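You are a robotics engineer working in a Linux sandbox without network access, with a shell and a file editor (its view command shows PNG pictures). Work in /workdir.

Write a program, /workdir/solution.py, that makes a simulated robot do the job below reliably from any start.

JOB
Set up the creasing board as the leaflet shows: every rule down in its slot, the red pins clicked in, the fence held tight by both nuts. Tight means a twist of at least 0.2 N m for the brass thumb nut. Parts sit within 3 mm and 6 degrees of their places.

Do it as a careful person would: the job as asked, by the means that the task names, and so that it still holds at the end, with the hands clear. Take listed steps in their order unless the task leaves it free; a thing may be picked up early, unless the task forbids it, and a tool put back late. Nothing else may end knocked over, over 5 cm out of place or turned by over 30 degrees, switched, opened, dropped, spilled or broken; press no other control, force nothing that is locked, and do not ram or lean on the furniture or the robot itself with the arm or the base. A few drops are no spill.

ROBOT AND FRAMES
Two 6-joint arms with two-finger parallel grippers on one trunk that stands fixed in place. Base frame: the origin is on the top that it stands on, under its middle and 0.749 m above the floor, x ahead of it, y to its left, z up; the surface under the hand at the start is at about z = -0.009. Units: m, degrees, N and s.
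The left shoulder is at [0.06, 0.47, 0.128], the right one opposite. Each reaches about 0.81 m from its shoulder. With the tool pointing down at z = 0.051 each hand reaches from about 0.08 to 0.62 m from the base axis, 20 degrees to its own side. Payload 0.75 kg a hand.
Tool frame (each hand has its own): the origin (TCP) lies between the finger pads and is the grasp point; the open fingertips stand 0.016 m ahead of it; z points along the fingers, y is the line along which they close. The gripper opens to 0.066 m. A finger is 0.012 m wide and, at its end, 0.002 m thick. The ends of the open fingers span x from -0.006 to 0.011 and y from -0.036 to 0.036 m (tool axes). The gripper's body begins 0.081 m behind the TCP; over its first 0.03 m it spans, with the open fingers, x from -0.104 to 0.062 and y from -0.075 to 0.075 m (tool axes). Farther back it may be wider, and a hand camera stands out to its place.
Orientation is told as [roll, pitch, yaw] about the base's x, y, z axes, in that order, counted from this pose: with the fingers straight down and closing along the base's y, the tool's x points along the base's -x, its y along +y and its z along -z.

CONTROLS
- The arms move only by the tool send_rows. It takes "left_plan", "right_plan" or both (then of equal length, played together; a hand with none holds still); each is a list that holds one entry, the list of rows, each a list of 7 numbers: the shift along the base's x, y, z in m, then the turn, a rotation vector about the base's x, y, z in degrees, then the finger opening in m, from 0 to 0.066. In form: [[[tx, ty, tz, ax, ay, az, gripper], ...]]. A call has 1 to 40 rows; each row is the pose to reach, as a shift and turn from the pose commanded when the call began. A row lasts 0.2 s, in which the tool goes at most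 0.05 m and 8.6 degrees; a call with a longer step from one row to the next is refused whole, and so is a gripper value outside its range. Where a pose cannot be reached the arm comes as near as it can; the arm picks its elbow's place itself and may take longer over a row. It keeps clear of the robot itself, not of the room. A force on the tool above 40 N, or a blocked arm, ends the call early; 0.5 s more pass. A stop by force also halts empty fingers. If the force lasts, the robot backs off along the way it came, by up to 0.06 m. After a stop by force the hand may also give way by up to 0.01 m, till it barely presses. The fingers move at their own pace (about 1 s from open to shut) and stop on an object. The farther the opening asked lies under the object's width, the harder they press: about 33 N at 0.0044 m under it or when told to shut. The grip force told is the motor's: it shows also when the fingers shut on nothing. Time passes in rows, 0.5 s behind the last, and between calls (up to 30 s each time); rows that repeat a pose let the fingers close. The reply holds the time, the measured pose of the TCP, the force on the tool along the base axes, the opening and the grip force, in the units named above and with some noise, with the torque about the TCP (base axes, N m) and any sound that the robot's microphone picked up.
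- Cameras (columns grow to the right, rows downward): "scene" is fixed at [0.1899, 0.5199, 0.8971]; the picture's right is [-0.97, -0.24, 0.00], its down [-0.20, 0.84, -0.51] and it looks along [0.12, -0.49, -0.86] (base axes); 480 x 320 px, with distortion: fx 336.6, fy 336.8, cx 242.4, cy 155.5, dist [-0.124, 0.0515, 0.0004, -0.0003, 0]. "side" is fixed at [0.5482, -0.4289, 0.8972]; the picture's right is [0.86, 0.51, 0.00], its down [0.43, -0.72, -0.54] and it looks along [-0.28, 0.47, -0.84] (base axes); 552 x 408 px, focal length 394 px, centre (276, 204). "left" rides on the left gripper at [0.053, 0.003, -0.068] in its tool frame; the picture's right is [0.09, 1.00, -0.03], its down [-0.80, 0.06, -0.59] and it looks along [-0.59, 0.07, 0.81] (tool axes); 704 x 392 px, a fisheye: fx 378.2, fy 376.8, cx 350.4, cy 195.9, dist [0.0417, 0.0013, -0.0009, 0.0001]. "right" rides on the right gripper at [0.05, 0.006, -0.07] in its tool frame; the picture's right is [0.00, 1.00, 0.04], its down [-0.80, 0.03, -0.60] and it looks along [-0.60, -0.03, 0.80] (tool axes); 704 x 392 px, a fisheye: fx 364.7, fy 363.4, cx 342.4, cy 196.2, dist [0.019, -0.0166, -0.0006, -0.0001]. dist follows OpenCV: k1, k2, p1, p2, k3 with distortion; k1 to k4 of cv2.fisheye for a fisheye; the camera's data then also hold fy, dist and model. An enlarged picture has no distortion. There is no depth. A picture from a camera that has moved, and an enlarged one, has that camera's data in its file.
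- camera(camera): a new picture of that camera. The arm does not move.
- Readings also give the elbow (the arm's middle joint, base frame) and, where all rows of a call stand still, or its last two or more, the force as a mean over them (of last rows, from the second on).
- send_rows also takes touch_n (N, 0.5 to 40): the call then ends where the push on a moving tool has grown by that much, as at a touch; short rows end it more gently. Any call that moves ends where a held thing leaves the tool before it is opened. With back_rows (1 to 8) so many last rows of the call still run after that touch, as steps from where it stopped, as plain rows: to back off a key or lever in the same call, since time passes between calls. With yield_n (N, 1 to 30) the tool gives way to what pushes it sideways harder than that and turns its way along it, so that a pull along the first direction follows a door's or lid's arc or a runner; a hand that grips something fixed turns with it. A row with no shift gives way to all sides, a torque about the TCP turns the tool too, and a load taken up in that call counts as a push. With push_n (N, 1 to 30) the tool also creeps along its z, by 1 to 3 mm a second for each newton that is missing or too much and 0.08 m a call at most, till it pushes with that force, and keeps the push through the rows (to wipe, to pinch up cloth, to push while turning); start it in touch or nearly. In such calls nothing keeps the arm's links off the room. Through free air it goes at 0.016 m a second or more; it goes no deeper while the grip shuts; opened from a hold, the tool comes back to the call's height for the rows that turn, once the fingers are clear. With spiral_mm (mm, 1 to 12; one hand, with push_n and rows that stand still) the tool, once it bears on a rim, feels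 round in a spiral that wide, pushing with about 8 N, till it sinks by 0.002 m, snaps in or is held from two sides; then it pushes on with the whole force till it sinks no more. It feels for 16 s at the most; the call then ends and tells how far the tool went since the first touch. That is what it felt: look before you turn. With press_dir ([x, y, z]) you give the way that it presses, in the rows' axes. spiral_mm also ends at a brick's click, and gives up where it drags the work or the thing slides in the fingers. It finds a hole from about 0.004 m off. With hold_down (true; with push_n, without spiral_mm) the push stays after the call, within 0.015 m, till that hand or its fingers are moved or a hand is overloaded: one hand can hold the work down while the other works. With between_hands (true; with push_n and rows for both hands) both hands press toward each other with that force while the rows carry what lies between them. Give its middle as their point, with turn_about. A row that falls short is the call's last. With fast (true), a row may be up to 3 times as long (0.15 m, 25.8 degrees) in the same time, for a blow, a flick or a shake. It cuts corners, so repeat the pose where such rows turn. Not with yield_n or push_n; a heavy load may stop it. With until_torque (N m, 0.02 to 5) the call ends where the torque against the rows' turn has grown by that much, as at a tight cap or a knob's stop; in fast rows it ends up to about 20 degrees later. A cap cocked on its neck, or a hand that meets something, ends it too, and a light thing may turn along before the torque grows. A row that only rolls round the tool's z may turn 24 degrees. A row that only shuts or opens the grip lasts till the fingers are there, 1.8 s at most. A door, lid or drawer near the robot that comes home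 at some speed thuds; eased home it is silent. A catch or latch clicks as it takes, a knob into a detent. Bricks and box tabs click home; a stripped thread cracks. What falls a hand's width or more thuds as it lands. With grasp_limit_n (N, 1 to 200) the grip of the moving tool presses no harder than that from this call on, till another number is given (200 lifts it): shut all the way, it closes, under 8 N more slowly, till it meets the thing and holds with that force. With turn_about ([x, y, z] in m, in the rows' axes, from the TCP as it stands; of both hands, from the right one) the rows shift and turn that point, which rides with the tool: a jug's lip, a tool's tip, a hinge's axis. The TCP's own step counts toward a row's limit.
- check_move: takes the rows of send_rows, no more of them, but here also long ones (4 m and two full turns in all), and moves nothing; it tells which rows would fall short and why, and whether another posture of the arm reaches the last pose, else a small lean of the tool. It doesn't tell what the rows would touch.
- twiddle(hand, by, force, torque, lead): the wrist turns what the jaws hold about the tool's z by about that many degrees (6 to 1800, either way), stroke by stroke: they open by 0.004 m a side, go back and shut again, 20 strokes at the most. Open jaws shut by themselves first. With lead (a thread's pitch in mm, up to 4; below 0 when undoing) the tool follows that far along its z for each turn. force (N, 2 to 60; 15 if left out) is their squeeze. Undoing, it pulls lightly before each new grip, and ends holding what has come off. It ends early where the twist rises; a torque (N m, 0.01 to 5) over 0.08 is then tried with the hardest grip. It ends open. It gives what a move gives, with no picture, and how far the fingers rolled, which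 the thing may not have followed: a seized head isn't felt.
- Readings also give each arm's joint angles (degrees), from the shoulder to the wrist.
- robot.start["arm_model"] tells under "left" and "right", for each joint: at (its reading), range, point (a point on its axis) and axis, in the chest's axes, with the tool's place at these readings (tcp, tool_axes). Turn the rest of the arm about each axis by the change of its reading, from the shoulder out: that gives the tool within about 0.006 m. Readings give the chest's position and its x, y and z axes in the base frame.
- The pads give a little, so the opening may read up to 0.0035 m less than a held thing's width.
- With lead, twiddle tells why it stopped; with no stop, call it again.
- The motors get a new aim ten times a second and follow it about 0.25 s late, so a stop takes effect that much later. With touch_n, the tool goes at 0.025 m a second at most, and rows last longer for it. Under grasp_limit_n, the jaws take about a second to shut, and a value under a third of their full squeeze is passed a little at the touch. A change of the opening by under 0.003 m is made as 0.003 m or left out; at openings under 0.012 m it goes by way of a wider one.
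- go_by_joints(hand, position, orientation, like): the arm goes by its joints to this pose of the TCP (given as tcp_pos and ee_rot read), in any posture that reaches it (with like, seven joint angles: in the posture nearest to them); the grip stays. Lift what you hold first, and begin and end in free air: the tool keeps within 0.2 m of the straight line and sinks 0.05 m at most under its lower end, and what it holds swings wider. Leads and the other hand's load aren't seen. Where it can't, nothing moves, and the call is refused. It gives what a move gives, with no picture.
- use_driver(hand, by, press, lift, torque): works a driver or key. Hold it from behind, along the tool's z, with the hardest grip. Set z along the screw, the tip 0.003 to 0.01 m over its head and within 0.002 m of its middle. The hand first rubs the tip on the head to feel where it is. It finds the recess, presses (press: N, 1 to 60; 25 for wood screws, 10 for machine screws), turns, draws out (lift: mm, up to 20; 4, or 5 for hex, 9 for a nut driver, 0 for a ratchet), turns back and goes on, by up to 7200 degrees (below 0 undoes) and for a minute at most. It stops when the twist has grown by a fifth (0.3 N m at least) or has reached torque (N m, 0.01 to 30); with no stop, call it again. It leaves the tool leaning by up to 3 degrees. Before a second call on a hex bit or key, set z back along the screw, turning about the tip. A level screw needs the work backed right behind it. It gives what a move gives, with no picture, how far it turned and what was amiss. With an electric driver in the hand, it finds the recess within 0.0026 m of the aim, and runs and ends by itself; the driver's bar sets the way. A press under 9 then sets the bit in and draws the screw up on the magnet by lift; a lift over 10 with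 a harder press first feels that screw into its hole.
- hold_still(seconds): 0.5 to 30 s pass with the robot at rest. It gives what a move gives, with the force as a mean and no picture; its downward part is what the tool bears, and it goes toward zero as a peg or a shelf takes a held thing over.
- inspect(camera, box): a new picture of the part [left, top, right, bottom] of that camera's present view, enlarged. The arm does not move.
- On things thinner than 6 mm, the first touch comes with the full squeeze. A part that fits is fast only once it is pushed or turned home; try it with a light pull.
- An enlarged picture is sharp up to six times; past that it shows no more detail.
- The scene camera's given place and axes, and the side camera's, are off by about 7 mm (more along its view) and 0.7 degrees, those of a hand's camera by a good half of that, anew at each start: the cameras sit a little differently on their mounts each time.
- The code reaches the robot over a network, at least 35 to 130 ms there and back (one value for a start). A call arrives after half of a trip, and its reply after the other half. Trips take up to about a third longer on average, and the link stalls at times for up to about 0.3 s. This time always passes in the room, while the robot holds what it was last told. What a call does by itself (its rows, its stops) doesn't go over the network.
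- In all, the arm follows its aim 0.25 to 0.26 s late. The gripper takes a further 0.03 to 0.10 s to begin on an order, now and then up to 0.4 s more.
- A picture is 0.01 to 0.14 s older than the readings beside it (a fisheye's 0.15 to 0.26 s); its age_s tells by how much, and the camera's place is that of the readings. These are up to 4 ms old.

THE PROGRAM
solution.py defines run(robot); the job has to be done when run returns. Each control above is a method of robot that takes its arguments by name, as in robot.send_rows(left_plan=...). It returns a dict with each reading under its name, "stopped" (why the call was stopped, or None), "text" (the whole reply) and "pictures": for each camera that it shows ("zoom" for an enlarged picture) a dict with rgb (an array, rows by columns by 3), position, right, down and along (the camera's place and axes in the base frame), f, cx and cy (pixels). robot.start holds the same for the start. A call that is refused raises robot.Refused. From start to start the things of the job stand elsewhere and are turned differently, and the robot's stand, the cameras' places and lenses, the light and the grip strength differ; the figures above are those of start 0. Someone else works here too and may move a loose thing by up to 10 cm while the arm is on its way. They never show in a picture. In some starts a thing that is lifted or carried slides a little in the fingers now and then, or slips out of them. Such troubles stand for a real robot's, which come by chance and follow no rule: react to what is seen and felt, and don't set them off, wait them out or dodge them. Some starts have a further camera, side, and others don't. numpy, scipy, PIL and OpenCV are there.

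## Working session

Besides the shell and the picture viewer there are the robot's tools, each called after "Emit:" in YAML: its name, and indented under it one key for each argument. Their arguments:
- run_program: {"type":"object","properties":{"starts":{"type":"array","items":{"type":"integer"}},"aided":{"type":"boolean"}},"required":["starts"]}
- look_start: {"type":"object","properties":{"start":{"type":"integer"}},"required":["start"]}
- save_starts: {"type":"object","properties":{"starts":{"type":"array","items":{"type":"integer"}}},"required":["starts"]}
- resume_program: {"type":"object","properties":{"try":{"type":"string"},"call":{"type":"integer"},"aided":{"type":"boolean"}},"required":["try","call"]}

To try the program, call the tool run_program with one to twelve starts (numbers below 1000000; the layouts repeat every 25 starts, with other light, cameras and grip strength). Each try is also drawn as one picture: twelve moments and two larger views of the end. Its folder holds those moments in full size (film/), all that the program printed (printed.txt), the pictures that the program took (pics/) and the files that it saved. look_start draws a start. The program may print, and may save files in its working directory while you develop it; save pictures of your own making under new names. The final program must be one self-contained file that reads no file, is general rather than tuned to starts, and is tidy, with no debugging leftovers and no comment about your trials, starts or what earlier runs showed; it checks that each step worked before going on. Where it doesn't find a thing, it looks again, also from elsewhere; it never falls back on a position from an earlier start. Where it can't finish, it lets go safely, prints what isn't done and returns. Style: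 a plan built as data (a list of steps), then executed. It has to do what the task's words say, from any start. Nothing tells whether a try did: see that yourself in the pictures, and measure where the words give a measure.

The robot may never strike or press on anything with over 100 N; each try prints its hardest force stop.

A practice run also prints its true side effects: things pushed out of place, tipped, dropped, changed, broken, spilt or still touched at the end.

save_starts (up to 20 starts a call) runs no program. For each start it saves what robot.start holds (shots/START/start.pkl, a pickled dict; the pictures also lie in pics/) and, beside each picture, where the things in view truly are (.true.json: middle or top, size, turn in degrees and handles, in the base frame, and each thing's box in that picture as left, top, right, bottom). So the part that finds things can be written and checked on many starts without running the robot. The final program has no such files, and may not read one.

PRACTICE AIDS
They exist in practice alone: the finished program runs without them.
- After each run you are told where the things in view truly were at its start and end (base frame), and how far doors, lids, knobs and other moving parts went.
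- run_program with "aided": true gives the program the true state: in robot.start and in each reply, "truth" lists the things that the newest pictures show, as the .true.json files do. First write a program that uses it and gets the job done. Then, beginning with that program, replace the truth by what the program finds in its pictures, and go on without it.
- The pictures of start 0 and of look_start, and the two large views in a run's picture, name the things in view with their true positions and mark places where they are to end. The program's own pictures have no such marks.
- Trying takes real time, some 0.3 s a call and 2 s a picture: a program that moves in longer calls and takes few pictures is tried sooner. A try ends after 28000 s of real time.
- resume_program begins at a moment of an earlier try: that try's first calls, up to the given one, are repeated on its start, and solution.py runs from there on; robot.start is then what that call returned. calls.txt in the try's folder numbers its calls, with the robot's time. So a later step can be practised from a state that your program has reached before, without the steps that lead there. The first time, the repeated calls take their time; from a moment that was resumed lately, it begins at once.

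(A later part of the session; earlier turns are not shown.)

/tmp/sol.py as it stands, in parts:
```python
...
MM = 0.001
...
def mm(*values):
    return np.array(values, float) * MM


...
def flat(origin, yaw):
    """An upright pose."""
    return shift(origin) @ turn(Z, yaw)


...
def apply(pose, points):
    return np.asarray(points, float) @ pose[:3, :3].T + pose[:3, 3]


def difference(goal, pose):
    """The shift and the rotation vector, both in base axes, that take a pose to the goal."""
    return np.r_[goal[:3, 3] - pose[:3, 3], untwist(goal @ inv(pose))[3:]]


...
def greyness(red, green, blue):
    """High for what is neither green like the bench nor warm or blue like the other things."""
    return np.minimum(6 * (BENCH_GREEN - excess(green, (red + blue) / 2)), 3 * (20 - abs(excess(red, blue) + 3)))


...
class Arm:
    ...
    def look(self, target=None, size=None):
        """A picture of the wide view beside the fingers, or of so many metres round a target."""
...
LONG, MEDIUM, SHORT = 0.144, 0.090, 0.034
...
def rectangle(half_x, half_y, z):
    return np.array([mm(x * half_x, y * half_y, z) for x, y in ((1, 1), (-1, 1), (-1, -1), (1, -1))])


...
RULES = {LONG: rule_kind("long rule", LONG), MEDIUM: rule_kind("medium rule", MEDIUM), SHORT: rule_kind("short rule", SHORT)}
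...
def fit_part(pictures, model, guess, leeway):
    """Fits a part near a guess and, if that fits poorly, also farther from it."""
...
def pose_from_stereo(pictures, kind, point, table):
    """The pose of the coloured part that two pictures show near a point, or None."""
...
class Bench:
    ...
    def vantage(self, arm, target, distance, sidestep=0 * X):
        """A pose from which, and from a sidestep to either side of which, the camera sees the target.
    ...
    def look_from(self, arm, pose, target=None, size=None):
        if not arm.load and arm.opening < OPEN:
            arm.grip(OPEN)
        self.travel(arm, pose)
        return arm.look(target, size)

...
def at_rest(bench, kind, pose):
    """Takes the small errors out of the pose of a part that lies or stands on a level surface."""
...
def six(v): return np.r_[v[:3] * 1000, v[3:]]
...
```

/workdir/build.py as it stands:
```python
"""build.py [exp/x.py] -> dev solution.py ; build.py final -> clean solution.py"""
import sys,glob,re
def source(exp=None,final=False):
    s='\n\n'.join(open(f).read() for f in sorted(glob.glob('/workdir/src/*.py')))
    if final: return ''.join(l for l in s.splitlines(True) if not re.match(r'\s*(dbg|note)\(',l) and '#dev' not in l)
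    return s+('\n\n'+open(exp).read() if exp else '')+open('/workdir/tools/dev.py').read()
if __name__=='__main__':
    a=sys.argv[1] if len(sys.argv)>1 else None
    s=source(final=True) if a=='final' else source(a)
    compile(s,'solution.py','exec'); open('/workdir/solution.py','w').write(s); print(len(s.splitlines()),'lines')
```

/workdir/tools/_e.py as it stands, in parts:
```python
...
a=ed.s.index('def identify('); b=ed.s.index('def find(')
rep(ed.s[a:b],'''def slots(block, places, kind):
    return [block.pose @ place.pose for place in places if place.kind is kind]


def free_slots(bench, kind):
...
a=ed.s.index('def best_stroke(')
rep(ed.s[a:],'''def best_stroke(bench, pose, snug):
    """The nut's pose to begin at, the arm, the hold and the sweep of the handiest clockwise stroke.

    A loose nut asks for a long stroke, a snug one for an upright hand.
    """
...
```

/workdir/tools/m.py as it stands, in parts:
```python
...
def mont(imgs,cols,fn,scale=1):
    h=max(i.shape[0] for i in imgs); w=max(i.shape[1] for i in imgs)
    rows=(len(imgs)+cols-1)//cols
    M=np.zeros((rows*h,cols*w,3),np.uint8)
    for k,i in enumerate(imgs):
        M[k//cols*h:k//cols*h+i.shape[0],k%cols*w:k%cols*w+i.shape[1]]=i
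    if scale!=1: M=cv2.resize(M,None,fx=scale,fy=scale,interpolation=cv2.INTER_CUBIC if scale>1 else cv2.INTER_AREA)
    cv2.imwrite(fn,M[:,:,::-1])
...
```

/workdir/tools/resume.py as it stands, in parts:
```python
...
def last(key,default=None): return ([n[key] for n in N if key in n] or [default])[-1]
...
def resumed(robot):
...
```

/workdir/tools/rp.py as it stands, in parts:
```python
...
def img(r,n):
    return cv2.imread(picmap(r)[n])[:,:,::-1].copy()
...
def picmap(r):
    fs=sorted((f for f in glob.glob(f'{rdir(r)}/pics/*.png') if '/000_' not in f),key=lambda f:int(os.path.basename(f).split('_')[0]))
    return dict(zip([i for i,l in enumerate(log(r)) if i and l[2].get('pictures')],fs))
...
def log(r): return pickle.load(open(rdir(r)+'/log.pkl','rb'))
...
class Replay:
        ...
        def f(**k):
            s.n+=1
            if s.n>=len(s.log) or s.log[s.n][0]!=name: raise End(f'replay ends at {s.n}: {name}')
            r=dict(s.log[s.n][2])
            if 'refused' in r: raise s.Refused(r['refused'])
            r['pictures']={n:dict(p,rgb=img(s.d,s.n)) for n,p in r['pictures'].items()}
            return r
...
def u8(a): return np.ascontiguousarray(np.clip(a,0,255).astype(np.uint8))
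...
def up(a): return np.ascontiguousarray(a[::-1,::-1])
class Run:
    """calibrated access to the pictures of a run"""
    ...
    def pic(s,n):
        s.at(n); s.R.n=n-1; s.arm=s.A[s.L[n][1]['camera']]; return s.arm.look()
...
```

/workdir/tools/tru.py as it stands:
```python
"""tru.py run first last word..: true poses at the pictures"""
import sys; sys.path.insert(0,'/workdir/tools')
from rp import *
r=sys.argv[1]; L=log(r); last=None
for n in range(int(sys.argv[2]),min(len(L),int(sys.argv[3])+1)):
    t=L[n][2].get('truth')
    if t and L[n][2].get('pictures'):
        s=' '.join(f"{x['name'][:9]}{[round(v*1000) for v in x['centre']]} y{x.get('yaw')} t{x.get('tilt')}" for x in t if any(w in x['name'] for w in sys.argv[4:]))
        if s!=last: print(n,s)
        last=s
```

View /workdir/v/a.png

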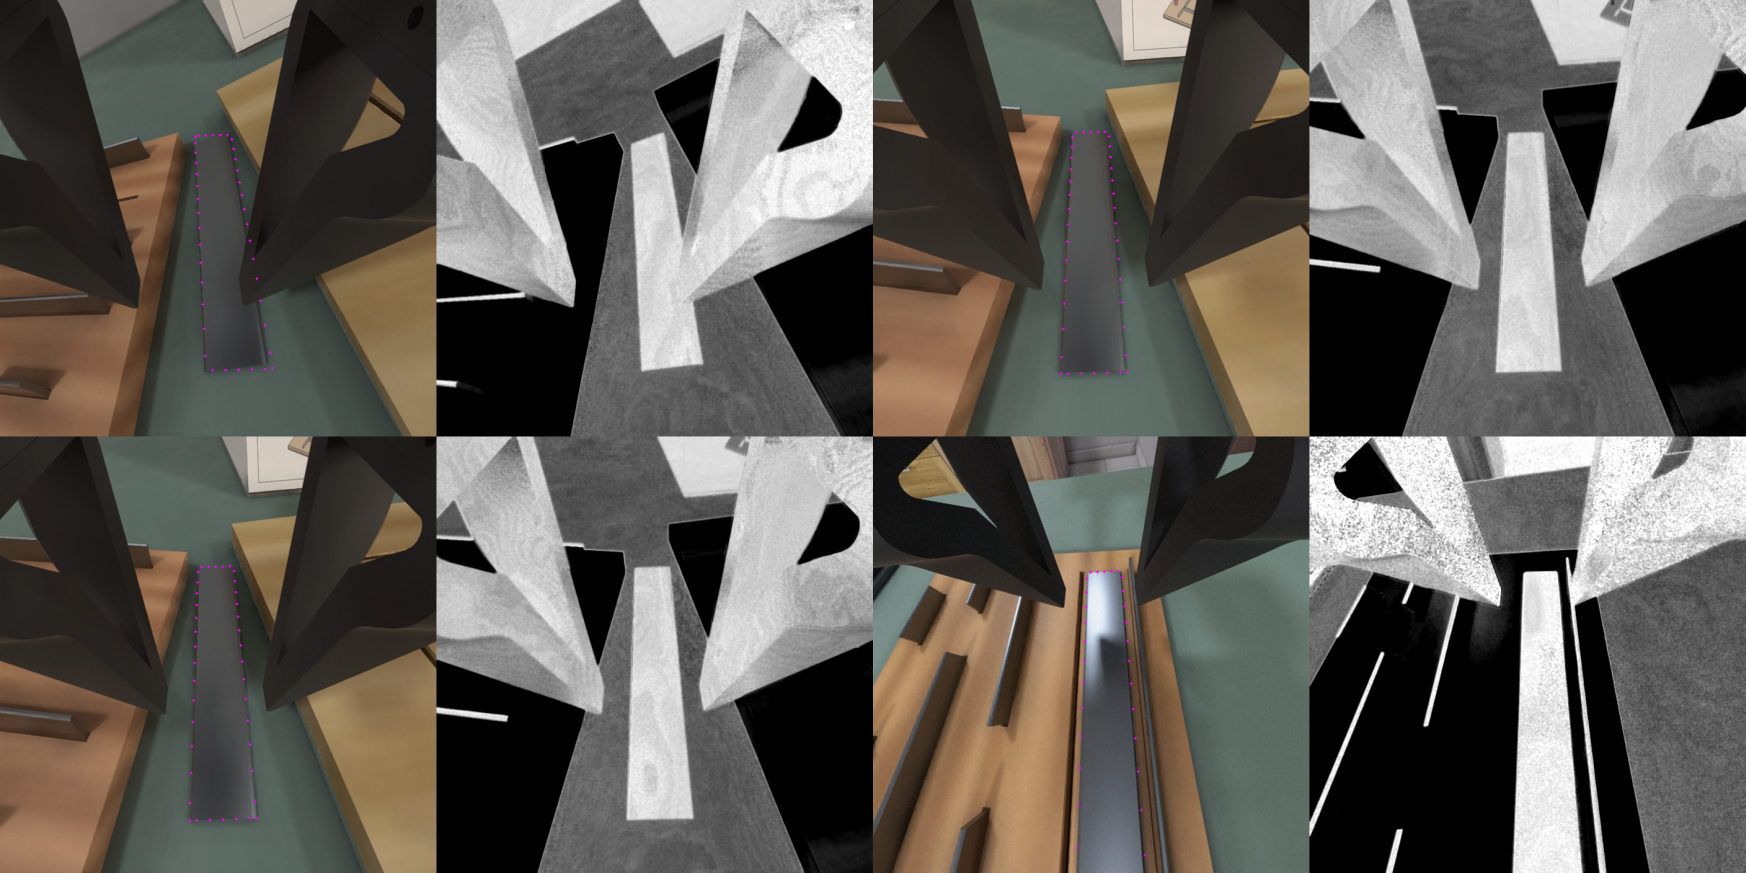

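```bash
cd /workdir/tools && python3 tru.py 035_start117 186 240 long; ls ../runs | grep "02[67]"; for r in $(ls ../runs | grep "027"); do python3 tru.py $r 0 400 rule | tail -2 | cut -c1-400; done; cat > _a.py <<'E'
from rp import *
ims=[]
for r,n,(x,y) in (('035_start117',173,(370,560)),('035_start117',134,(360,540)),('035_start117',105,(240,370)),('035_start117',107,(310,490)),('035_start108',107,(370,280)),('035_start108',107,(385,620)),('035_start117',189,(350,350)),('035_start117',191,(350,350))):
    im=up(img(r,n)); h=80 if n not in(189,191) else 350
    ims.append(cv2.resize(u8(im[y-h:y+h,x-h:x+h]*1.6),(480,480),interpolation=cv2.INTER_CUBIC))
mont(ims,4,'/workdir/v/a.png',0.9)
E
python3 _a.py
```

```text
189 long crea[428, 417, 10] y74.0 t4 long crea[250, 5, 125] y23.0 t127
209 long crea[428, 417, 10] y74.0 t4 long crea[292, 150, 51] y-87.0 t179
026_start0
027_start0
76 long crea[372, 283, 10] y87.0 t5 long crea[384, -16, 9] y-94.0 t180 medium cr[305, 317, 10] y87.0 t0 medium cr[268, 259, 10] y87.0 t0 short cre[300, 227, 10] y87.0 t0 short cre[273, 349, 10] y87.0 t0 short cre[238, 331, 10] y87.0 t0 short cre[233, 251, 10] y87.0 t0 slotted r[304, 287, -1] y-93.0 t0
82 long crea[372, 283, 10] y87.0 t5 long crea[384, -16, 9] y-94.0 t180 medium cr[305, 317, 10] y87.0 t0 medium cr[268, 259, 10] y87.0 t0 short cre[300, 227, 10] y87.0 t0 short cre[273, 349, 10] y87.0 t0 short cre[238, 331, 10] y87.0 t0 short cre[233, 251, 10] y87.0 t0
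```

View /workdir/v/a.png

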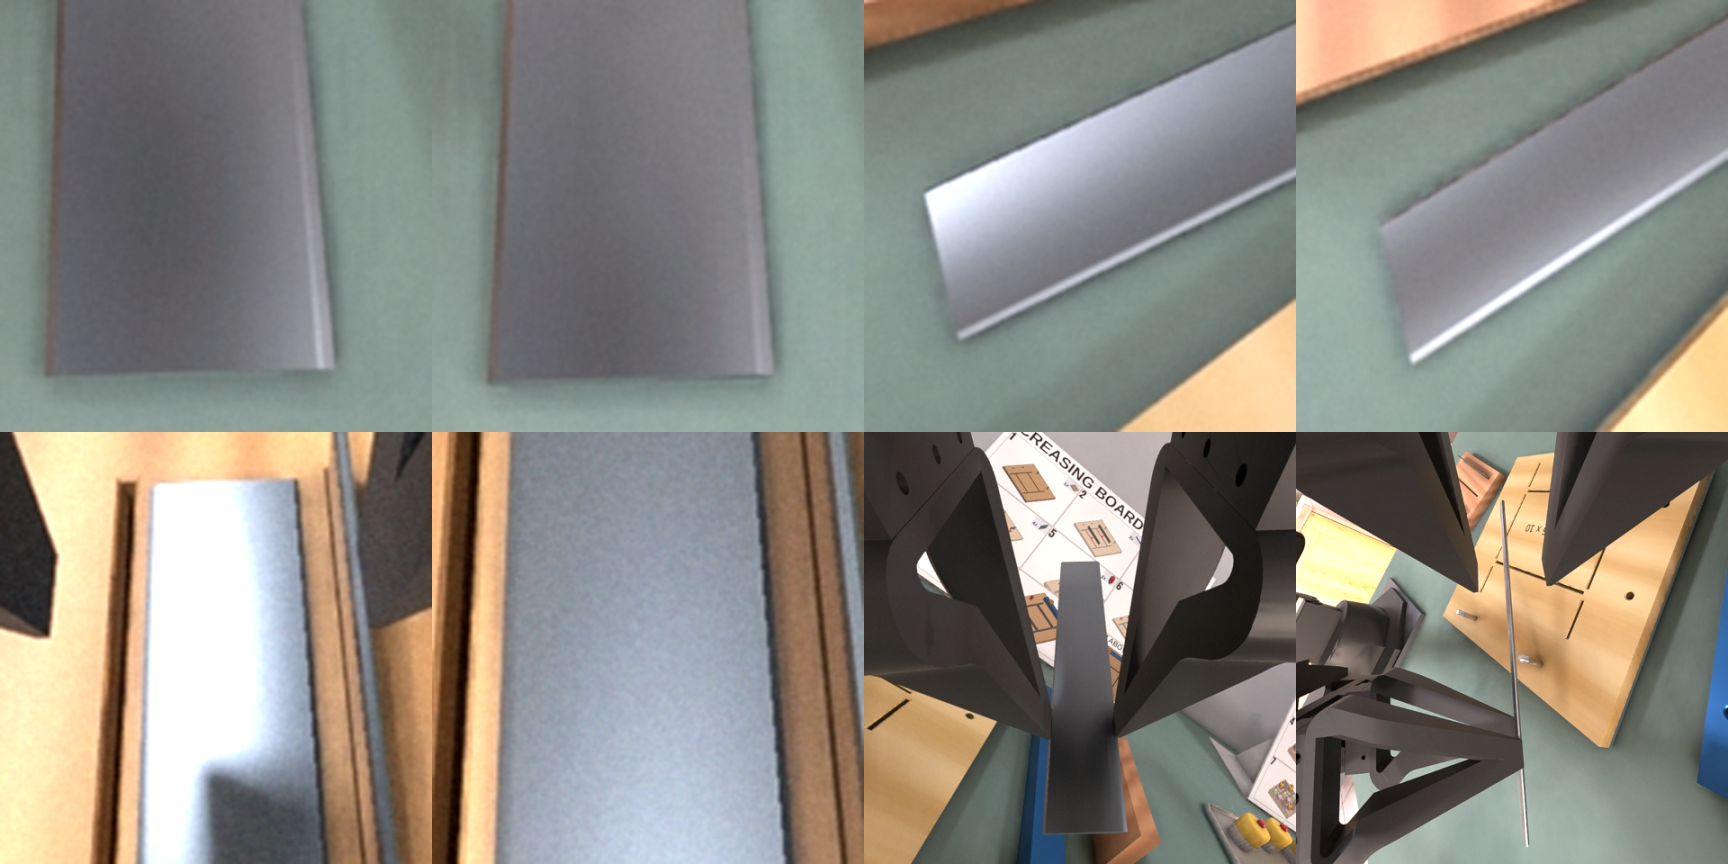

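```bash
cd /workdir && cat exp/flat.py; python3 - <<'E'
import json,glob
t=json.load(open(sorted(glob.glob('/workdir/shots/0/pics/*scene*.true.json'))[0]))
for x in (t if isinstance(t,list) else t.get('things',t)): print(x)
E
for r in 026_start0 027_start0; do echo $r; grep -v "creep\|track" runs/$r/dbg.txt | head -30; done; grep -l "stereo .* rule" runs/*/dbg.txt
```

```text
def experiment(robot):
    global ROUNDS
    ROUNDS = 6
    bench = resumed(robot)
    bench.stock.remove(HOLDER_PLACES[1])
    bench.remember(bench.holder.pose @ HOLDER_PLACES[1].pose)
    print(persist(bench, advance, PLAN[0], RULE_PLACES[0]))
{'name': 'creasing board', 'centre': [0.354, -0.014, 0.014], 'size': [0.27, 0.25, 0.045], 'yaw': -94.0, 'tilt': 0, 'foot_top_z': [-0.009, 0.036], 'box': [183, 104, 285, 195]}
{'name': 'long creasing rule', 'centre': [0.372, 0.283, 0.01], 'size': [0.144, 0.002, 0.024], 'yaw': 87.0, 'tilt': 4, 'foot_top_z': [-0.002, 0.022], 'box': [190, 208, 210, 260]}
{'name': 'long creasing rule', 'centre': [0.338, 0.285, 0.01], 'size': [0.144, 0.002, 0.024], 'yaw': 87.0, 'tilt': 4, 'foot_top_z': [-0.002, 0.022], 'box': [202, 212, 221, 264]}
{'name': 'medium creasing rule', 'centre': [0.306, 0.317, 0.01], 'size': [0.09, 0.002, 0.024], 'yaw': 87.0, 'tilt': 4, 'foot_top_z': [-0.002, 0.022], 'box': [213, 235, 227, 269]}
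{'name': 'medium creasing rule', 'centre': [0.268, 0.259, 0.01], 'size': [0.09, 0.002, 0.024], 'yaw': 87.0, 'tilt': 4, 'foot_top_z': [-0.002, 0.022], 'box': [234, 224, 243, 251]}
{'name': 'short creasing rule', 'centre': [0.3, 0.227, 0.01], 'size': [0.034, 0.002, 0.024], 'yaw': 87.0, 'tilt': 4, 'foot_top_z': [-0.002, 0.022], 'box': [228, 214, 234, 227]}
{'name': 'short creasing rule', 'centre': [0.273, 0.349, 0.01], 'size': [0.034, 0.002, 0.024], 'yaw': 87.0, 'tilt': 4, 'foot_top_z': [-0.002, 0.022], 'box': [226, 260, 232, 273]}
{'name': 'short creasing rule', 'centre': [0.238, 0.331, 0.01], 'size': [0.034, 0.002, 0.024], 'yaw': 87.0, 'tilt': 4, 'foot_top_z': [-0.002, 0.022], 'box': [242, 256, 247, 270]}
{'name': 'short creasing rule', 'centre': [0.234, 0.251, 0.01], 'size': [0.034, 0.002, 0.024], 'yaw': 87.0, 'tilt': 4, 'foot_top_z': [-0.002, 0.022]}
{'name': 'blue fence bar', 'centre': [0.282, -0.182, 0.0], 'size': [0.2, 0.024, 0.018], 'yaw': -12.0, 'tilt': 0, 'foot_top_z': [-0.009, 0.009], 'box': [240, 96, 298, 125]}
{'name': 'red side pin', 'centre': [0.314, -0.332, -0.002], 'size': [0.014, 0.014, 0.03], 'yaw': 112.0, 'tilt': 90, 'foot_top_z': [-0.009, 0.005], 'box': [265, 72, 271, 80]}
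{'name': 'brass thumb nut', 'centre': [0.245, -0.269, -0.002], 'size': [0.027, 0.027, 0.014], 'yaw': 118.0, 'tilt': 0, 'foot_top_z': [-0.009, 0.005], 'box': [280, 89, 288, 97]}
{'name': 'red side pin', 'centre': [0.443, -0.234, -0.002], 'size': [0.014, 0.014, 0.03], 'yaw': 112.0, 'tilt': 90, 'foot_top_z': [-0.009, 0.005], 'box': [224, 86, 228, 94]}
{'name': 'brass thumb nut', 'centre': [0.353, -0.331, -0.002], 'size': [0.027, 0.027, 0.014], 'yaw': -168.0, 'tilt': 0, 'foot_top_z': [-0.009, 0.005], 'box': [254, 71, 261, 78]}
{'name': 'slotted rule holder', 'centre': [0.303, 0.287, -0.001], 'size': [0.18, 0.17, 0.016], 'yaw': -93.0, 'tilt': 0, 'foot_top_z': [-0.009, 0.007], 'box': [182, 203, 258, 285]}
{'name': 'pin holder', 'centre': [0.373, -0.257, 0.0], 'size': [0.05, 0.1, 0.018], 'yaw': -93.0, 'tilt': 180, 'foot_top_z': [-0.009, 0.009], 'box': [231, 81, 263, 98]}
026_start0
   7 stereo long rule [1.29 1.21 1.26] 0.56 [345.71 284.11   8.46] tilt 89.60
   7 height long rule inf
   7 leg 56.70 left 9 place
   9 hover 16 0.52 [ 0.32  0.95 -0.03  0.   -0.   -0.2 ]
  22 close 0.00 [ 1.31 -0.48  1.53  0.46  0.18  0.26]
  22 TROUBLE the fingers did not get the long rule
  34 crest long rule 24.067434 -0.50 [ 1.   -3.   -2.25]
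  34 height long rule inf
  34 leg 18.36 left 2 place
  36 crest long rule 24.26434 2.90 [ 1.   14.25 -0.75]
  46 close 1.00 [ 0.13  0.5  -0.55  0.05  0.18  0.1 ]
  64 INSERT long rule 0 -0.03
  74 crest long rule 20.80727 0.70 [-0.6  -0.75 -0.75]
  74 height long rule -0.00
  74 cpu 3.07
027_start0
   7 stereo long rule [1.49 1.25 1.22] 0.55 [345.73 284.08   8.41] tilt 89.82
   7 height long rule inf
   7 leg 66.78 left 12 place
   9 hover 27 0.71 [ 0.48 -0.45 -0.14  0.01 -0.    0.42]
  23 close 22.70 [ 0.52  0.71  1.71  0.08 -0.11 -0.05]
  26 load 22.70 32 0.89 [-0.61  3.06 -0.03  0.03 -0.39 -3.33]
  28 offered 27 0.47 [-0.77  0.71  0.07  0.56  0.47 -0.74]
  40 close 1.00 [ 0.03 -0.12 -0.69 -0.29 -0.01  0.24]
  61 INSERT long rule 0 -0.84
  71 crest long rule 6.838176 0.30 [ 0.2  -1.5  -0.75]
  84 crest long rule 10.552288 0.30 [-0.2   0.   -0.75]
  84 height long rule 0.00
  84 cpu 3.48
runs/025_start0/dbg.txt
runs/025_start15/dbg.txt
runs/025_start19/dbg.txt
runs/026_start0/dbg.txt
runs/027_start0/dbg.txt
runs/028_start10/dbg.txt
runs/035_start108/dbg.txt
runs/035_start117/dbg.txt
```

```bash
cd /workdir
cat > exp/zoom.py <<'E'
def experiment(robot):
    bench = resumed(robot)
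    arm = bench.arms[0]
    P = flat(mm(348, 316.5, -7), -7)
    for x in (-66, -20, 20, 66):
        arm.look(apply(P, mm(x, 0, 0)), 0.018)
    for distance in (0.09, 0.16):
        bench.look_from(arm, bench.vantage(arm, P[:3, 3], distance), P[:3, 3], 0.02)
    bench.setbacks = 1
    for distance in (0.09, 0.16):
        bench.look_from(arm, bench.vantage(arm, P[:3, 3], distance), P[:3, 3], 0.02)
E
python3 tools/resume.py exp/zoom.py 035_start117 173; head -5 runs/035_start117/calls.txt; sed -n 170,176p runs/035_start117/calls.txt | cut -c1-150; cat build.py
```

```text
ok 2015
1 1.2 s go_by_joints
2 2.2 s go_by_joints
3 4.8 s send_rows
4 5.2 s inspect
5 7.2 s send_rows
170 270.5 s send_rows
171 270.9 s inspect
172 276.5 s send_rows
173 276.9 s inspect
174 277.9 s send_rows
175 278.7 s send_rows
176 279.5 s send_rows
"""build.py [exp/x.py] -> dev solution.py ; build.py final -> clean solution.py"""
import sys,glob,re
def source(exp=None,final=False):
    s='\n\n'.join(open(f).read() for f in sorted(glob.glob('/workdir/src/*.py')))
    if final: return ''.join(l for l in s.splitlines(True) if not re.match(r'\s*(dbg|note)\(',l) and '#dev' not in l)
    return s+('\n\n'+open(exp).read() if exp else '')+open('/workdir/tools/dev.py').read()
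if __name__=='__main__':
    a=sys.argv[1] if len(sys.argv)>1 else None
    s=source(final=True) if a=='final' else source(a)
    compile(s,'solution.py','exec'); open('/workdir/solution.py','w').write(s); print(len(s.splitlines()),'lines')
```

Emit:
resume_program:
  try: "035_start117"
  call: 173
  aided: true

```text
start 117: the program ran to its end; ended at 293 s after 13 calls; force stops 0; side effects: none; picture: runs/036_start117/film.png
truly, at the start (base frame, m): creasing board middle [0.324, 0.153, 0.014], turned 93.0 degrees; long creasing rule middle [0.431, 0.417, 0.01], turned 74.0 degrees; long creasing rule middle [0.398, 0.426, 0.01], turned 74.0 degrees; medium creasing rule middle [0.374, 0.464, 0.01], turned 74.0 degrees; medium creasing rule middle [0.324, 0.416, 0.01], turned 74.0 degrees; short creasing rule middle [0.349, 0.378, 0.01], turned 74.0 degrees; short creasing rule middle [0.349, 0.502, 0.01], turned 74.0 degrees; short creasing rule middle [0.311, 0.492, 0.01], turned 74.0 degrees; short creasing rule middle [0.289, 0.415, 0.01], turned 74.0 degrees; blue fence bar middle [0.327, -0.035, 0.0], turned 12.0 degrees; red side pin middle [0.323, -0.136, -0.002], turned 175.0 degrees; brass thumb nut middle [0.203, -0.092, -0.002], turned 34.0 degrees; red side pin middle [0.454, -0.106, -0.002], turned -127.0 degrees; brass thumb nut middle [0.223, -0.213, -0.002], turned 108.0 degrees; yellow cherry cake middle [0.42, -0.451, 0.016], turned 90.0 degrees; brown cocoa cake middle [0.355, -0.455, 0.016], turned 90.0 degrees
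truly, at the end (base frame, m): creasing board middle [0.324, 0.153, 0.014], turned 93.0 degrees; long creasing rule middle [0.428, 0.417, 0.01], turned 74.0 degrees; long creasing rule middle [0.348, 0.317, -0.008], turned -7.0 degrees; medium creasing rule middle [0.371, 0.465, 0.01], turned 74.0 degrees; medium creasing rule middle [0.322, 0.417, 0.01], turned 74.0 degrees; short creasing rule middle [0.346, 0.378, 0.01], turned 74.0 degrees; short creasing rule middle [0.346, 0.503, 0.01], turned 74.0 degrees; short creasing rule middle [0.308, 0.493, 0.01], turned 74.0 degrees; short creasing rule middle [0.286, 0.416, 0.01], turned 74.0 degrees; blue fence bar middle [0.327, -0.035, 0.0], turned 12.0 degrees; red side pin middle [0.323, -0.136, -0.002], turned 175.0 degrees; brass thumb nut middle [0.203, -0.092, -0.002], turned 34.0 degrees; red side pin middle [0.454, -0.106, -0.002], turned -127.0 degrees; brass thumb nut middle [0.223, -0.213, -0.002], turned 108.0 degrees; slotted rule holder middle [0.362, 0.436, -0.001], turned -106.0 degrees; pink layer cake middle [0.278, -0.407, 0.014], turned 102.0 degrees
```

```bash
cd /workdir/tools && cat > _a.py <<'E'
from rp import *
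r='036_start117'
mont([u8(up(img(r,n))*1.6) for n in picmap(r)],4,'/workdir/v/a.png',0.62)
E
python3 _a.py
```

```text
(no output)
```

View /workdir/v/a.png

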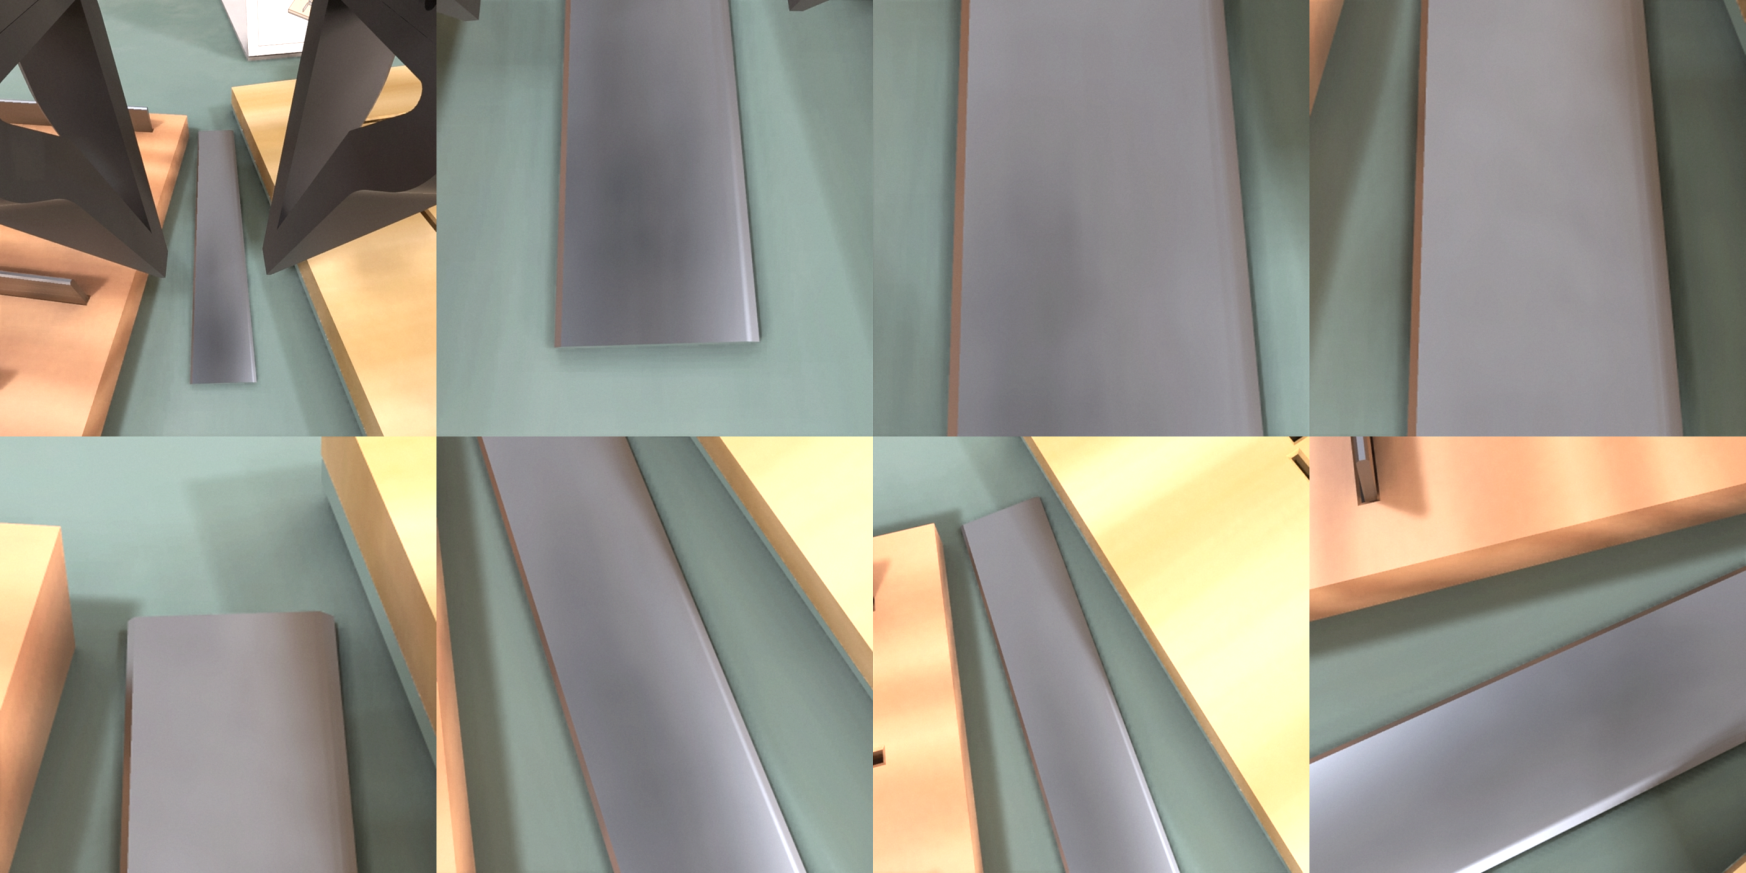

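```bash
cd /workdir/tools && cat > _a.py <<'E'
from rp import *
import glob
R=Run('035_start117'); N=[x for x in R.N if x['n']==173 and 'hover' in x][0]; print('assumed z',N['fit'][:3,2],'(true is opposite); holder at +y')
for d in sorted(glob.glob('/workdir/runs/035_*')):
    L=log(d); last={}
    for l in L:
        T=l[2].get('truth') or []
        for nm in set(t['name'] for t in T):
            v=[t.get('tilt') for t in T if t['name']==nm]
            if len(v)>=len(last.get(nm,[])): last[nm]=v
    ft=sorted({t.get('tilt') for l in L for t in l[2].get('truth') or [] if 'fence' in t['name']})
    print(d[-3:],{k[:6]:v for k,v in last.items() if any(w in k for w in('creasing rule','side pin','nut','fence'))},ft); log.cache_clear()
E
python3 _a.py
```

```text
assumed z [-0.13 -0.99 -0.  ] (true is opposite); holder at +y
103 {'medium': [2, 0], 'short ': [0, 2, 0, 2], 'brass ': [0, 0], 'long c': [0, 0], 'blue f': [0], 'red si': [0, 0], 'green ': [0]} [0, 1, 7, 8]
104 {'medium': [0, 0], 'short ': [0, 0, 0, 0], 'brass ': [0, 0], 'long c': [0, 0], 'blue f': [0], 'red si': [0, 0], 'green ': [0]} [0, 1, 2, 22]
105 {'medium': [0, 0], 'short ': [0, 0, 0, 0], 'brass ': [0, 0], 'long c': [0, 0], 'blue f': [0], 'red si': [0, 0], 'green ': [0]} [0, 1, 2, 3, 4, 15]
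107 {'medium': [0, 0], 'short ': [0, 0, 0, 0], 'brass ': [0, 0], 'long c': [0, 0], 'blue f': [0], 'red si': [0, 0], 'green ': [0, 0]} [0, 1]
108 {'medium': [0, 2], 'short ': [0, 0, 0, 0], 'brass ': [0, 0], 'long c': [0, 90], 'blue f': [0], 'red si': [90, 90], 'green ': [0, 0]} [0]
109 {'medium': [0, 0], 'short ': [0, 0, 0, 0], 'brass ': [0, 0], 'long c': [2, 2], 'blue f': [0], 'red si': [0, 0], 'green ': [0]} [0, 1, 2, 14, 15]
111 {'medium': [0, 0], 'short ': [0, 0, 0, 0], 'brass ': [0, 0], 'long c': [0, 0], 'blue f': [0], 'red si': [0, 0], 'green ': [0]} [0, 1, 17]
112 {'medium': [0, 0], 'short ': [0, 0, 0, 0], 'brass ': [0, 0], 'long c': [2, 0], 'blue f': [0], 'red si': [0, 0], 'green ': [0]} [0, 1, 22, 23]
116 {'medium': [0, 0], 'short ': [0, 0, 0, 0], 'brass ': [0, 0], 'long c': [2, 0], 'blue f': [0], 'red si': [0, 0], 'green ': [0]} [0, 1, 2, 10]
117 {'medium': [2, 2], 'short ': [0, 0, 0, 0], 'brass ': [0, 0], 'long c': [2, 180], 'blue f': [0], 'red si': [0, 0], 'green ': [0]} [0, 1, 40]
118 {'medium': [0, 0], 'short ': [0, 0, 0, 0], 'brass ': [0, 0], 'long c': [0, 0], 'blue f': [0], 'red si': [0, 0], 'green ': [0]} [0, 1, 8]
120 {'medium': [0, 0], 'short ': [0, 0, 0, 0], 'brass ': [0, 0], 'long c': [1, 0], 'blue f': [0], 'red si': [0, 0], 'green ': [0]} [0, 1, 15]
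```

```bash
cd /workdir/tools
cat > _f.py <<'E'
from rp import *
import rp
cases=[('035_start117',[(105,107),(130,132),(144,146),(169,171)],(109,134,148,173),mm(348,317,-8),0.001),('035_start108',[(103,105),(162,164),(173,175),(184,186),(195,197)],(107,),mm(371,403,11),0.017),('027_start0',[(5,7)],(9,),mm(345,284,8),0.017)]
def test(kind):
    for r,prs,hov,P,h in cases:
        R=Run(r)
        for pr in prs:
            pics=[R.pic(n) for n in pr]; rp.ECHO=False
            pose=pose_from_stereo(pics,kind,P,R.table); print(r[-3:],pr,rp._LINES[-1][16:].strip(),'dz',None if pose is None else round((pose[2,3]-R.table-h)*1000,1))
        pose=at_rest(R,kind,pose)
        for n in hov:
            u=abs(pose[2,:3]); f=rp.fit_part([R.pic(n)],kind.edges,pose,np.r_[MM * (1.2 - u), np.degrees(0.0007 / kind.radius) * (0.1 + u)]); print('   hover',n,round(f.support,2),six(difference(f.pose,pose)))
if __name__=='__main__':
    kind=RULES[LONG]; old=rp.any_colour
    for name,sh in (('grey',lambda r,g,b:np.dstack([greyness(r,g,b).clip(0,25)]*3)),('mix',lambda r,g,b:np.dstack([old(r,g,b)/3,1.5*greyness(r,g,b).clip(0,25)]))):
        print(name); rp.any_colour=sh; test(kind)
    kind.solids=[np.vstack([rectangle(72,w,z) for w,z in((.4,12),(1,11.2),(1,-11.2),(.4,-12))])]; kind.rims=[rectangle(72,.4,z) for z in (12,-12)]
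    print('chamfer'); test(kind)
E
python3 _f.py
```

```text
grey
117 (105, 107) rule [1.81 1.41 1.26] 0.83 [348.24 315.6   -7.76] tilt 91.32 dz -0.3
117 (130, 132) rule [1.86 1.81 1.16] 0.88 [348.52 315.99  -8.1 ] tilt 89.85 dz -0.7
117 (144, 146) rule [1.85 1.54 1.17] 0.88 [349.   315.81  -8.99] tilt 90.64 dz -1.6
117 (169, 171) rule [1.61 1.54 1.16] 0.65 [350.67 315.41  -8.27] tilt 89.79 dz -0.8
   hover 109 0.61 [-0.1  -0.47 -0.08 -0.    0.    0.04]
   hover 134 0.75 [-0.19  0.06  0.05  0.   -0.   -0.04]
   hover 148 0.74 [-2.19  0.86 -0.1   0.    0.    0.04]
   hover 173 0.72 [-0.33  0.16  0.01 -0.   -0.   -0.01]
108 (103, 105) rule [1.84 1.76 1.27] 0.89 [371.76 403.63  11.44] tilt 93.61 dz -0.6
108 (162, 164) rule [1.68 1.17 1.08] 0.72 [372.14 403.74  10.66] tilt 89.12 dz -1.3
108 (173, 175) rule [1.75 1.31 1.11] 0.80 [371.83 403.49  10.4 ] tilt 89.57 dz -1.6
108 (184, 186) rule [1.43 1.22 1.18] 0.70 [371.95 402.68  10.01] tilt 89.94 dz -2.0
108 (195, 197) rule [1.79 1.38 1.18] 0.84 [372.18 403.76  11.21] tilt 93.69 dz -0.8
   hover 107 0.97 [-0.27  0.58 -0.09  0.   -0.   -0.1 ]
rt0 (5, 7) rule [1.68 1.26 1.14] 0.73 [346.06 283.51   8.17] tilt 92.36 dz -0.3
   hover 9 0.84 [ 0.1   0.11 -0.12  0.01 -0.   -0.21]
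mix
117 (105, 107) rule [1.82 1.75 1.68] 0.84 [348.08 315.72  -7.78] tilt 91.97 dz -0.4
117 (130, 132) rule [1.93 1.89 1.84] 0.95 [348.53 315.98  -8.24] tilt 89.46 dz -0.8
117 (144, 146) rule [1.84 1.69 1.52] 0.85 [348.06 315.94  -9.02] tilt 90.65 dz -1.6
117 (169, 171) rule [1.74 1.69 1.67] 0.75 [348.45 315.78  -7.82] tilt 90.97 dz -0.4
   hover 109 0.83 [-0.31 -0.5  -0.15 -0.    0.01  0.06]
   hover 134 0.95 [-0.23 -0.01 -0.12  0.    0.01  0.02]
   hover 148 0.74 [ 0.02  0.48 -0.09  0.    0.01  0.11]
   hover 173 0.95 [-0.33  0.08 -0.09  0.    0.01  0.04]
108 (103, 105) rule [1.83 1.78 0.94] 0.88 [371.76 403.62  11.47] tilt 93.82 dz -0.5
108 (162, 164) rule [1.65 1.38 0.86] 0.70 [372.24 404.03  10.97] tilt 90.02 dz -1.0
108 (173, 175) rule [1.75 1.4  1.22] 0.80 [371.85 403.48  10.54] tilt 89.58 dz -1.5
108 (184, 186) rule [1.51 1.52 1.45] 0.81 [371.85 404.11  11.8 ] tilt 95.10 dz -0.2
108 (195, 197) rule [1.57 1.42 0.9 ] 0.81 [372.15 403.92  11.07] tilt 96.48 dz -0.9
   hover 107 0.97 [-0.24  0.44 -0.1   0.   -0.   -0.1 ]
rt0 (5, 7) rule [1.83 1.43 1.31] 0.87 [345.98 283.6    7.87] tilt 96.00 dz -0.6
   hover 9 0.84 [ 0.2   0.01 -0.13  0.01 -0.   -0.14]
chamfer
117 (105, 107) rule [1.9  1.83 1.82] 0.92 [348.04 315.68  -7.88] tilt 89.47 dz -0.5
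117 (130, 132) rule [1.97 1.92 1.85] 0.99 [348.41 316.07  -7.86] tilt 91.19 dz -0.4
117 (144, 146) rule [1.97 1.9  1.56] 0.99 [348.11 315.94  -8.31] tilt 90.67 dz -0.9
117 (169, 171) rule [1.8  1.78 1.7 ] 0.81 [348.33 315.69  -7.68] tilt 89.30 dz -0.3
   hover 109 0.93 [-0.06 -0.16 -0.07  0.    0.01 -0.05]
   hover 134 0.89 [-0.04  0.06  0.03  0.    0.01  0.01]
   hover 148 0.88 [ 0.22  0.45 -0.05  0.    0.02  0.02]
   hover 173 0.89 [-0.13  0.09  0.13  0.   -0.   -0.01]
108 (103, 105) rule [1.93 1.87 1.73] 0.97 [371.73 403.64  11.55] tilt 91.19 dz -0.4
108 (162, 164) rule [1.82 1.76 0.91] 0.86 [372.12 403.98  10.82] tilt 91.56 dz -1.2
108 (173, 175) rule [1.84 1.76 0.93] 0.88 [371.87 403.71  11.03] tilt 91.18 dz -1.0
108 (184, 186) rule [1.82 1.68 0.94] 0.86 [371.85 403.94  11.49] tilt 91.02 dz -0.5
108 (195, 197) rule [1.87 1.83 0.97] 0.91 [372.08 403.85  11.21] tilt 92.31 dz -0.8
   hover 107 0.97 [-0.25  0.78 -0.04  0.   -0.   -0.07]
rt0 (5, 7) rule [1.94 1.88 1.29] 0.97 [345.93 283.65   7.7 ] tilt 93.74 dz -0.7
   hover 9 0.95 [ 0.11 -0.05  0.05 -0.01  0.   -0.01]/tmp/sol.py:340: RuntimeWarning: invalid value encountered in divide
  return doubled / (cv2.dilate(strength, np.ones((5, 5))) + 6 * np.median(strength))[..., None]
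```

```bash
cd /workdir && grep -n "fit_part\|\.rims\|any_colour" src/*.py; cat tools/ed.py tools/dev.py; sed -n 1,30p src/10_geometry.py
```

```text
src/20_pictures.py:41:def any_colour(red, green, blue):
src/20_pictures.py:190:    image = picture.channel(any_colour)
src/45_parts.py:63:        return min(apply(pose, np.vstack(self.rims))[:, 2].min() - table - SURFACES, key=abs)
src/45_parts.py:76:        rims = [loop_edges(rim) for rim in self.rims if (eye[2] - rim[0, 2]) * np.sign(rim[0, 2]) > 0.2 * norm(eye)]
src/45_parts.py:144:def fit_part(pictures, model, guess, leeway):
src/45_parts.py:147:        return fit_edges(pictures, any_colour, model, guess, leeway, (5, 4, 4), likeliest(pictures, model, guess, leeway))
src/45_parts.py:200:        fits.append(fit_part(pictures, kind.edges, guess, leeway))
src/70_handling.py:152:        fit = fit_part(pictures, kind.edges, pose, np.r_[MM * (1.2 - up), np.degrees(0.0007 / kind.radius) * (0.1 + up)])
src/70_handling.py:222:    fit = fit_part([arm.look(expected[:3, 3], load.kind.radius + 0.025)], load.kind.edges, expected, leeway)
src/70_handling.py:280:    fit = fit_part([picture], load.kind.edges, pose, spread(1.5, 0.5, 1, 0.5))
def edit(p):
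    global s,path
    import glob
    path=glob.glob(f'/workdir/src/{p}*')[0] if '/' not in p else p; s=open(path).read()
def rep(a,b):
    global s
    assert s.count(a)==1,(s.count(a),a)
    s=s.replace(a,b); open(path,'w').write(s)


# ---- development recorder
import pickle as _pickle, traceback as _tb
class Rec:
    def __init__(s, robot):
        s.r = robot; s.Refused = robot.Refused; s.start = robot.start; s.n = 0; s.log = [('start', {}, robot.start)]
    def __getattr__(s, name):
        def f(**k):
            s.n += 1
            try: r = getattr(s.r, name)(**k)
            except s.Refused as e:
                s.log.append((name, k, dict(refused=str(e)))); dbg('REFUSED', name, e); raise
            c = dict(r); c['pictures'] = {n: {a: b for a, b in p.items() if a != 'rgb'} for n, p in (r.get('pictures') or {}).items()}
            s.log.append((name, k, c))
            extra = {a: b for a, b in r.items() if a not in s.start and a != 'truth' and 'joints allow' not in a and 'mean force' not in a and 'stop' not in a and b is not None}
            if extra and name not in ('inspect', 'camera'): dbg('   !', str(extra)[:300])
            if r.get('stopped'): dbg('   STOP', r['stopped'])
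            return r
        return f
_REC = None; _LINES = []; _NOTES = []
np.set_printoptions(precision=2, suppress=True, linewidth=200)
def dbg(*a):
    line = '%4d ' % (_REC.n if _REC else 0) + ' '.join('%.2f' % x if isinstance(x, float) else str(x) for x in a); _LINES.append(line)
    if globals().get('ECHO'): print(line)
def note(**k): _NOTES.append(dict(k, n=_REC.n if _REC else 0))
def six(v): return np.r_[v[:3] * 1000, v[3:]]
_run = globals().get('experiment') or run
def run(robot):
    global _REC
    _REC = Rec(robot); t0 = time.process_time()
    try: _run(_REC)
    except Exception:
        dbg(_tb.format_exc()); print(_tb.format_exc()[-600:])
    finally:
        dbg('cpu', time.process_time() - t0)
        if not globals().get('ECHO'):
            _pickle.dump(_REC.log, open('log.pkl', 'wb')); _pickle.dump(_NOTES, open('notes.pkl', 'wb')); open('dbg.txt', 'w').write('\n'.join(_LINES) + '\n')
"""Sets up the creasing board in the leaflet's order: rules, red pins, fence, thumb nuts.

Each arm is first calibrated from pictures of the board and of its own fingers. The plan, a list of
steps, is then carried out: every part is found, taken, set in its place and checked by camera.
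Lengths are in metres and angles in degrees; a pose is a 4 x 4 matrix in the base frame.
"""
import copy
import itertools
import time
from dataclasses import dataclass
from functools import cache

import cv2
import numpy as np
from numpy.linalg import inv, norm
from scipy import ndimage

MM = 0.001
X, Y, Z = np.eye(3)


class Trouble(Exception):
    """Something did not work; the step that raised it may be tried again."""


# ---------------------------------------------------------------------------------------- geometry

def mm(*values):
    return np.array(values, float) * MM
```

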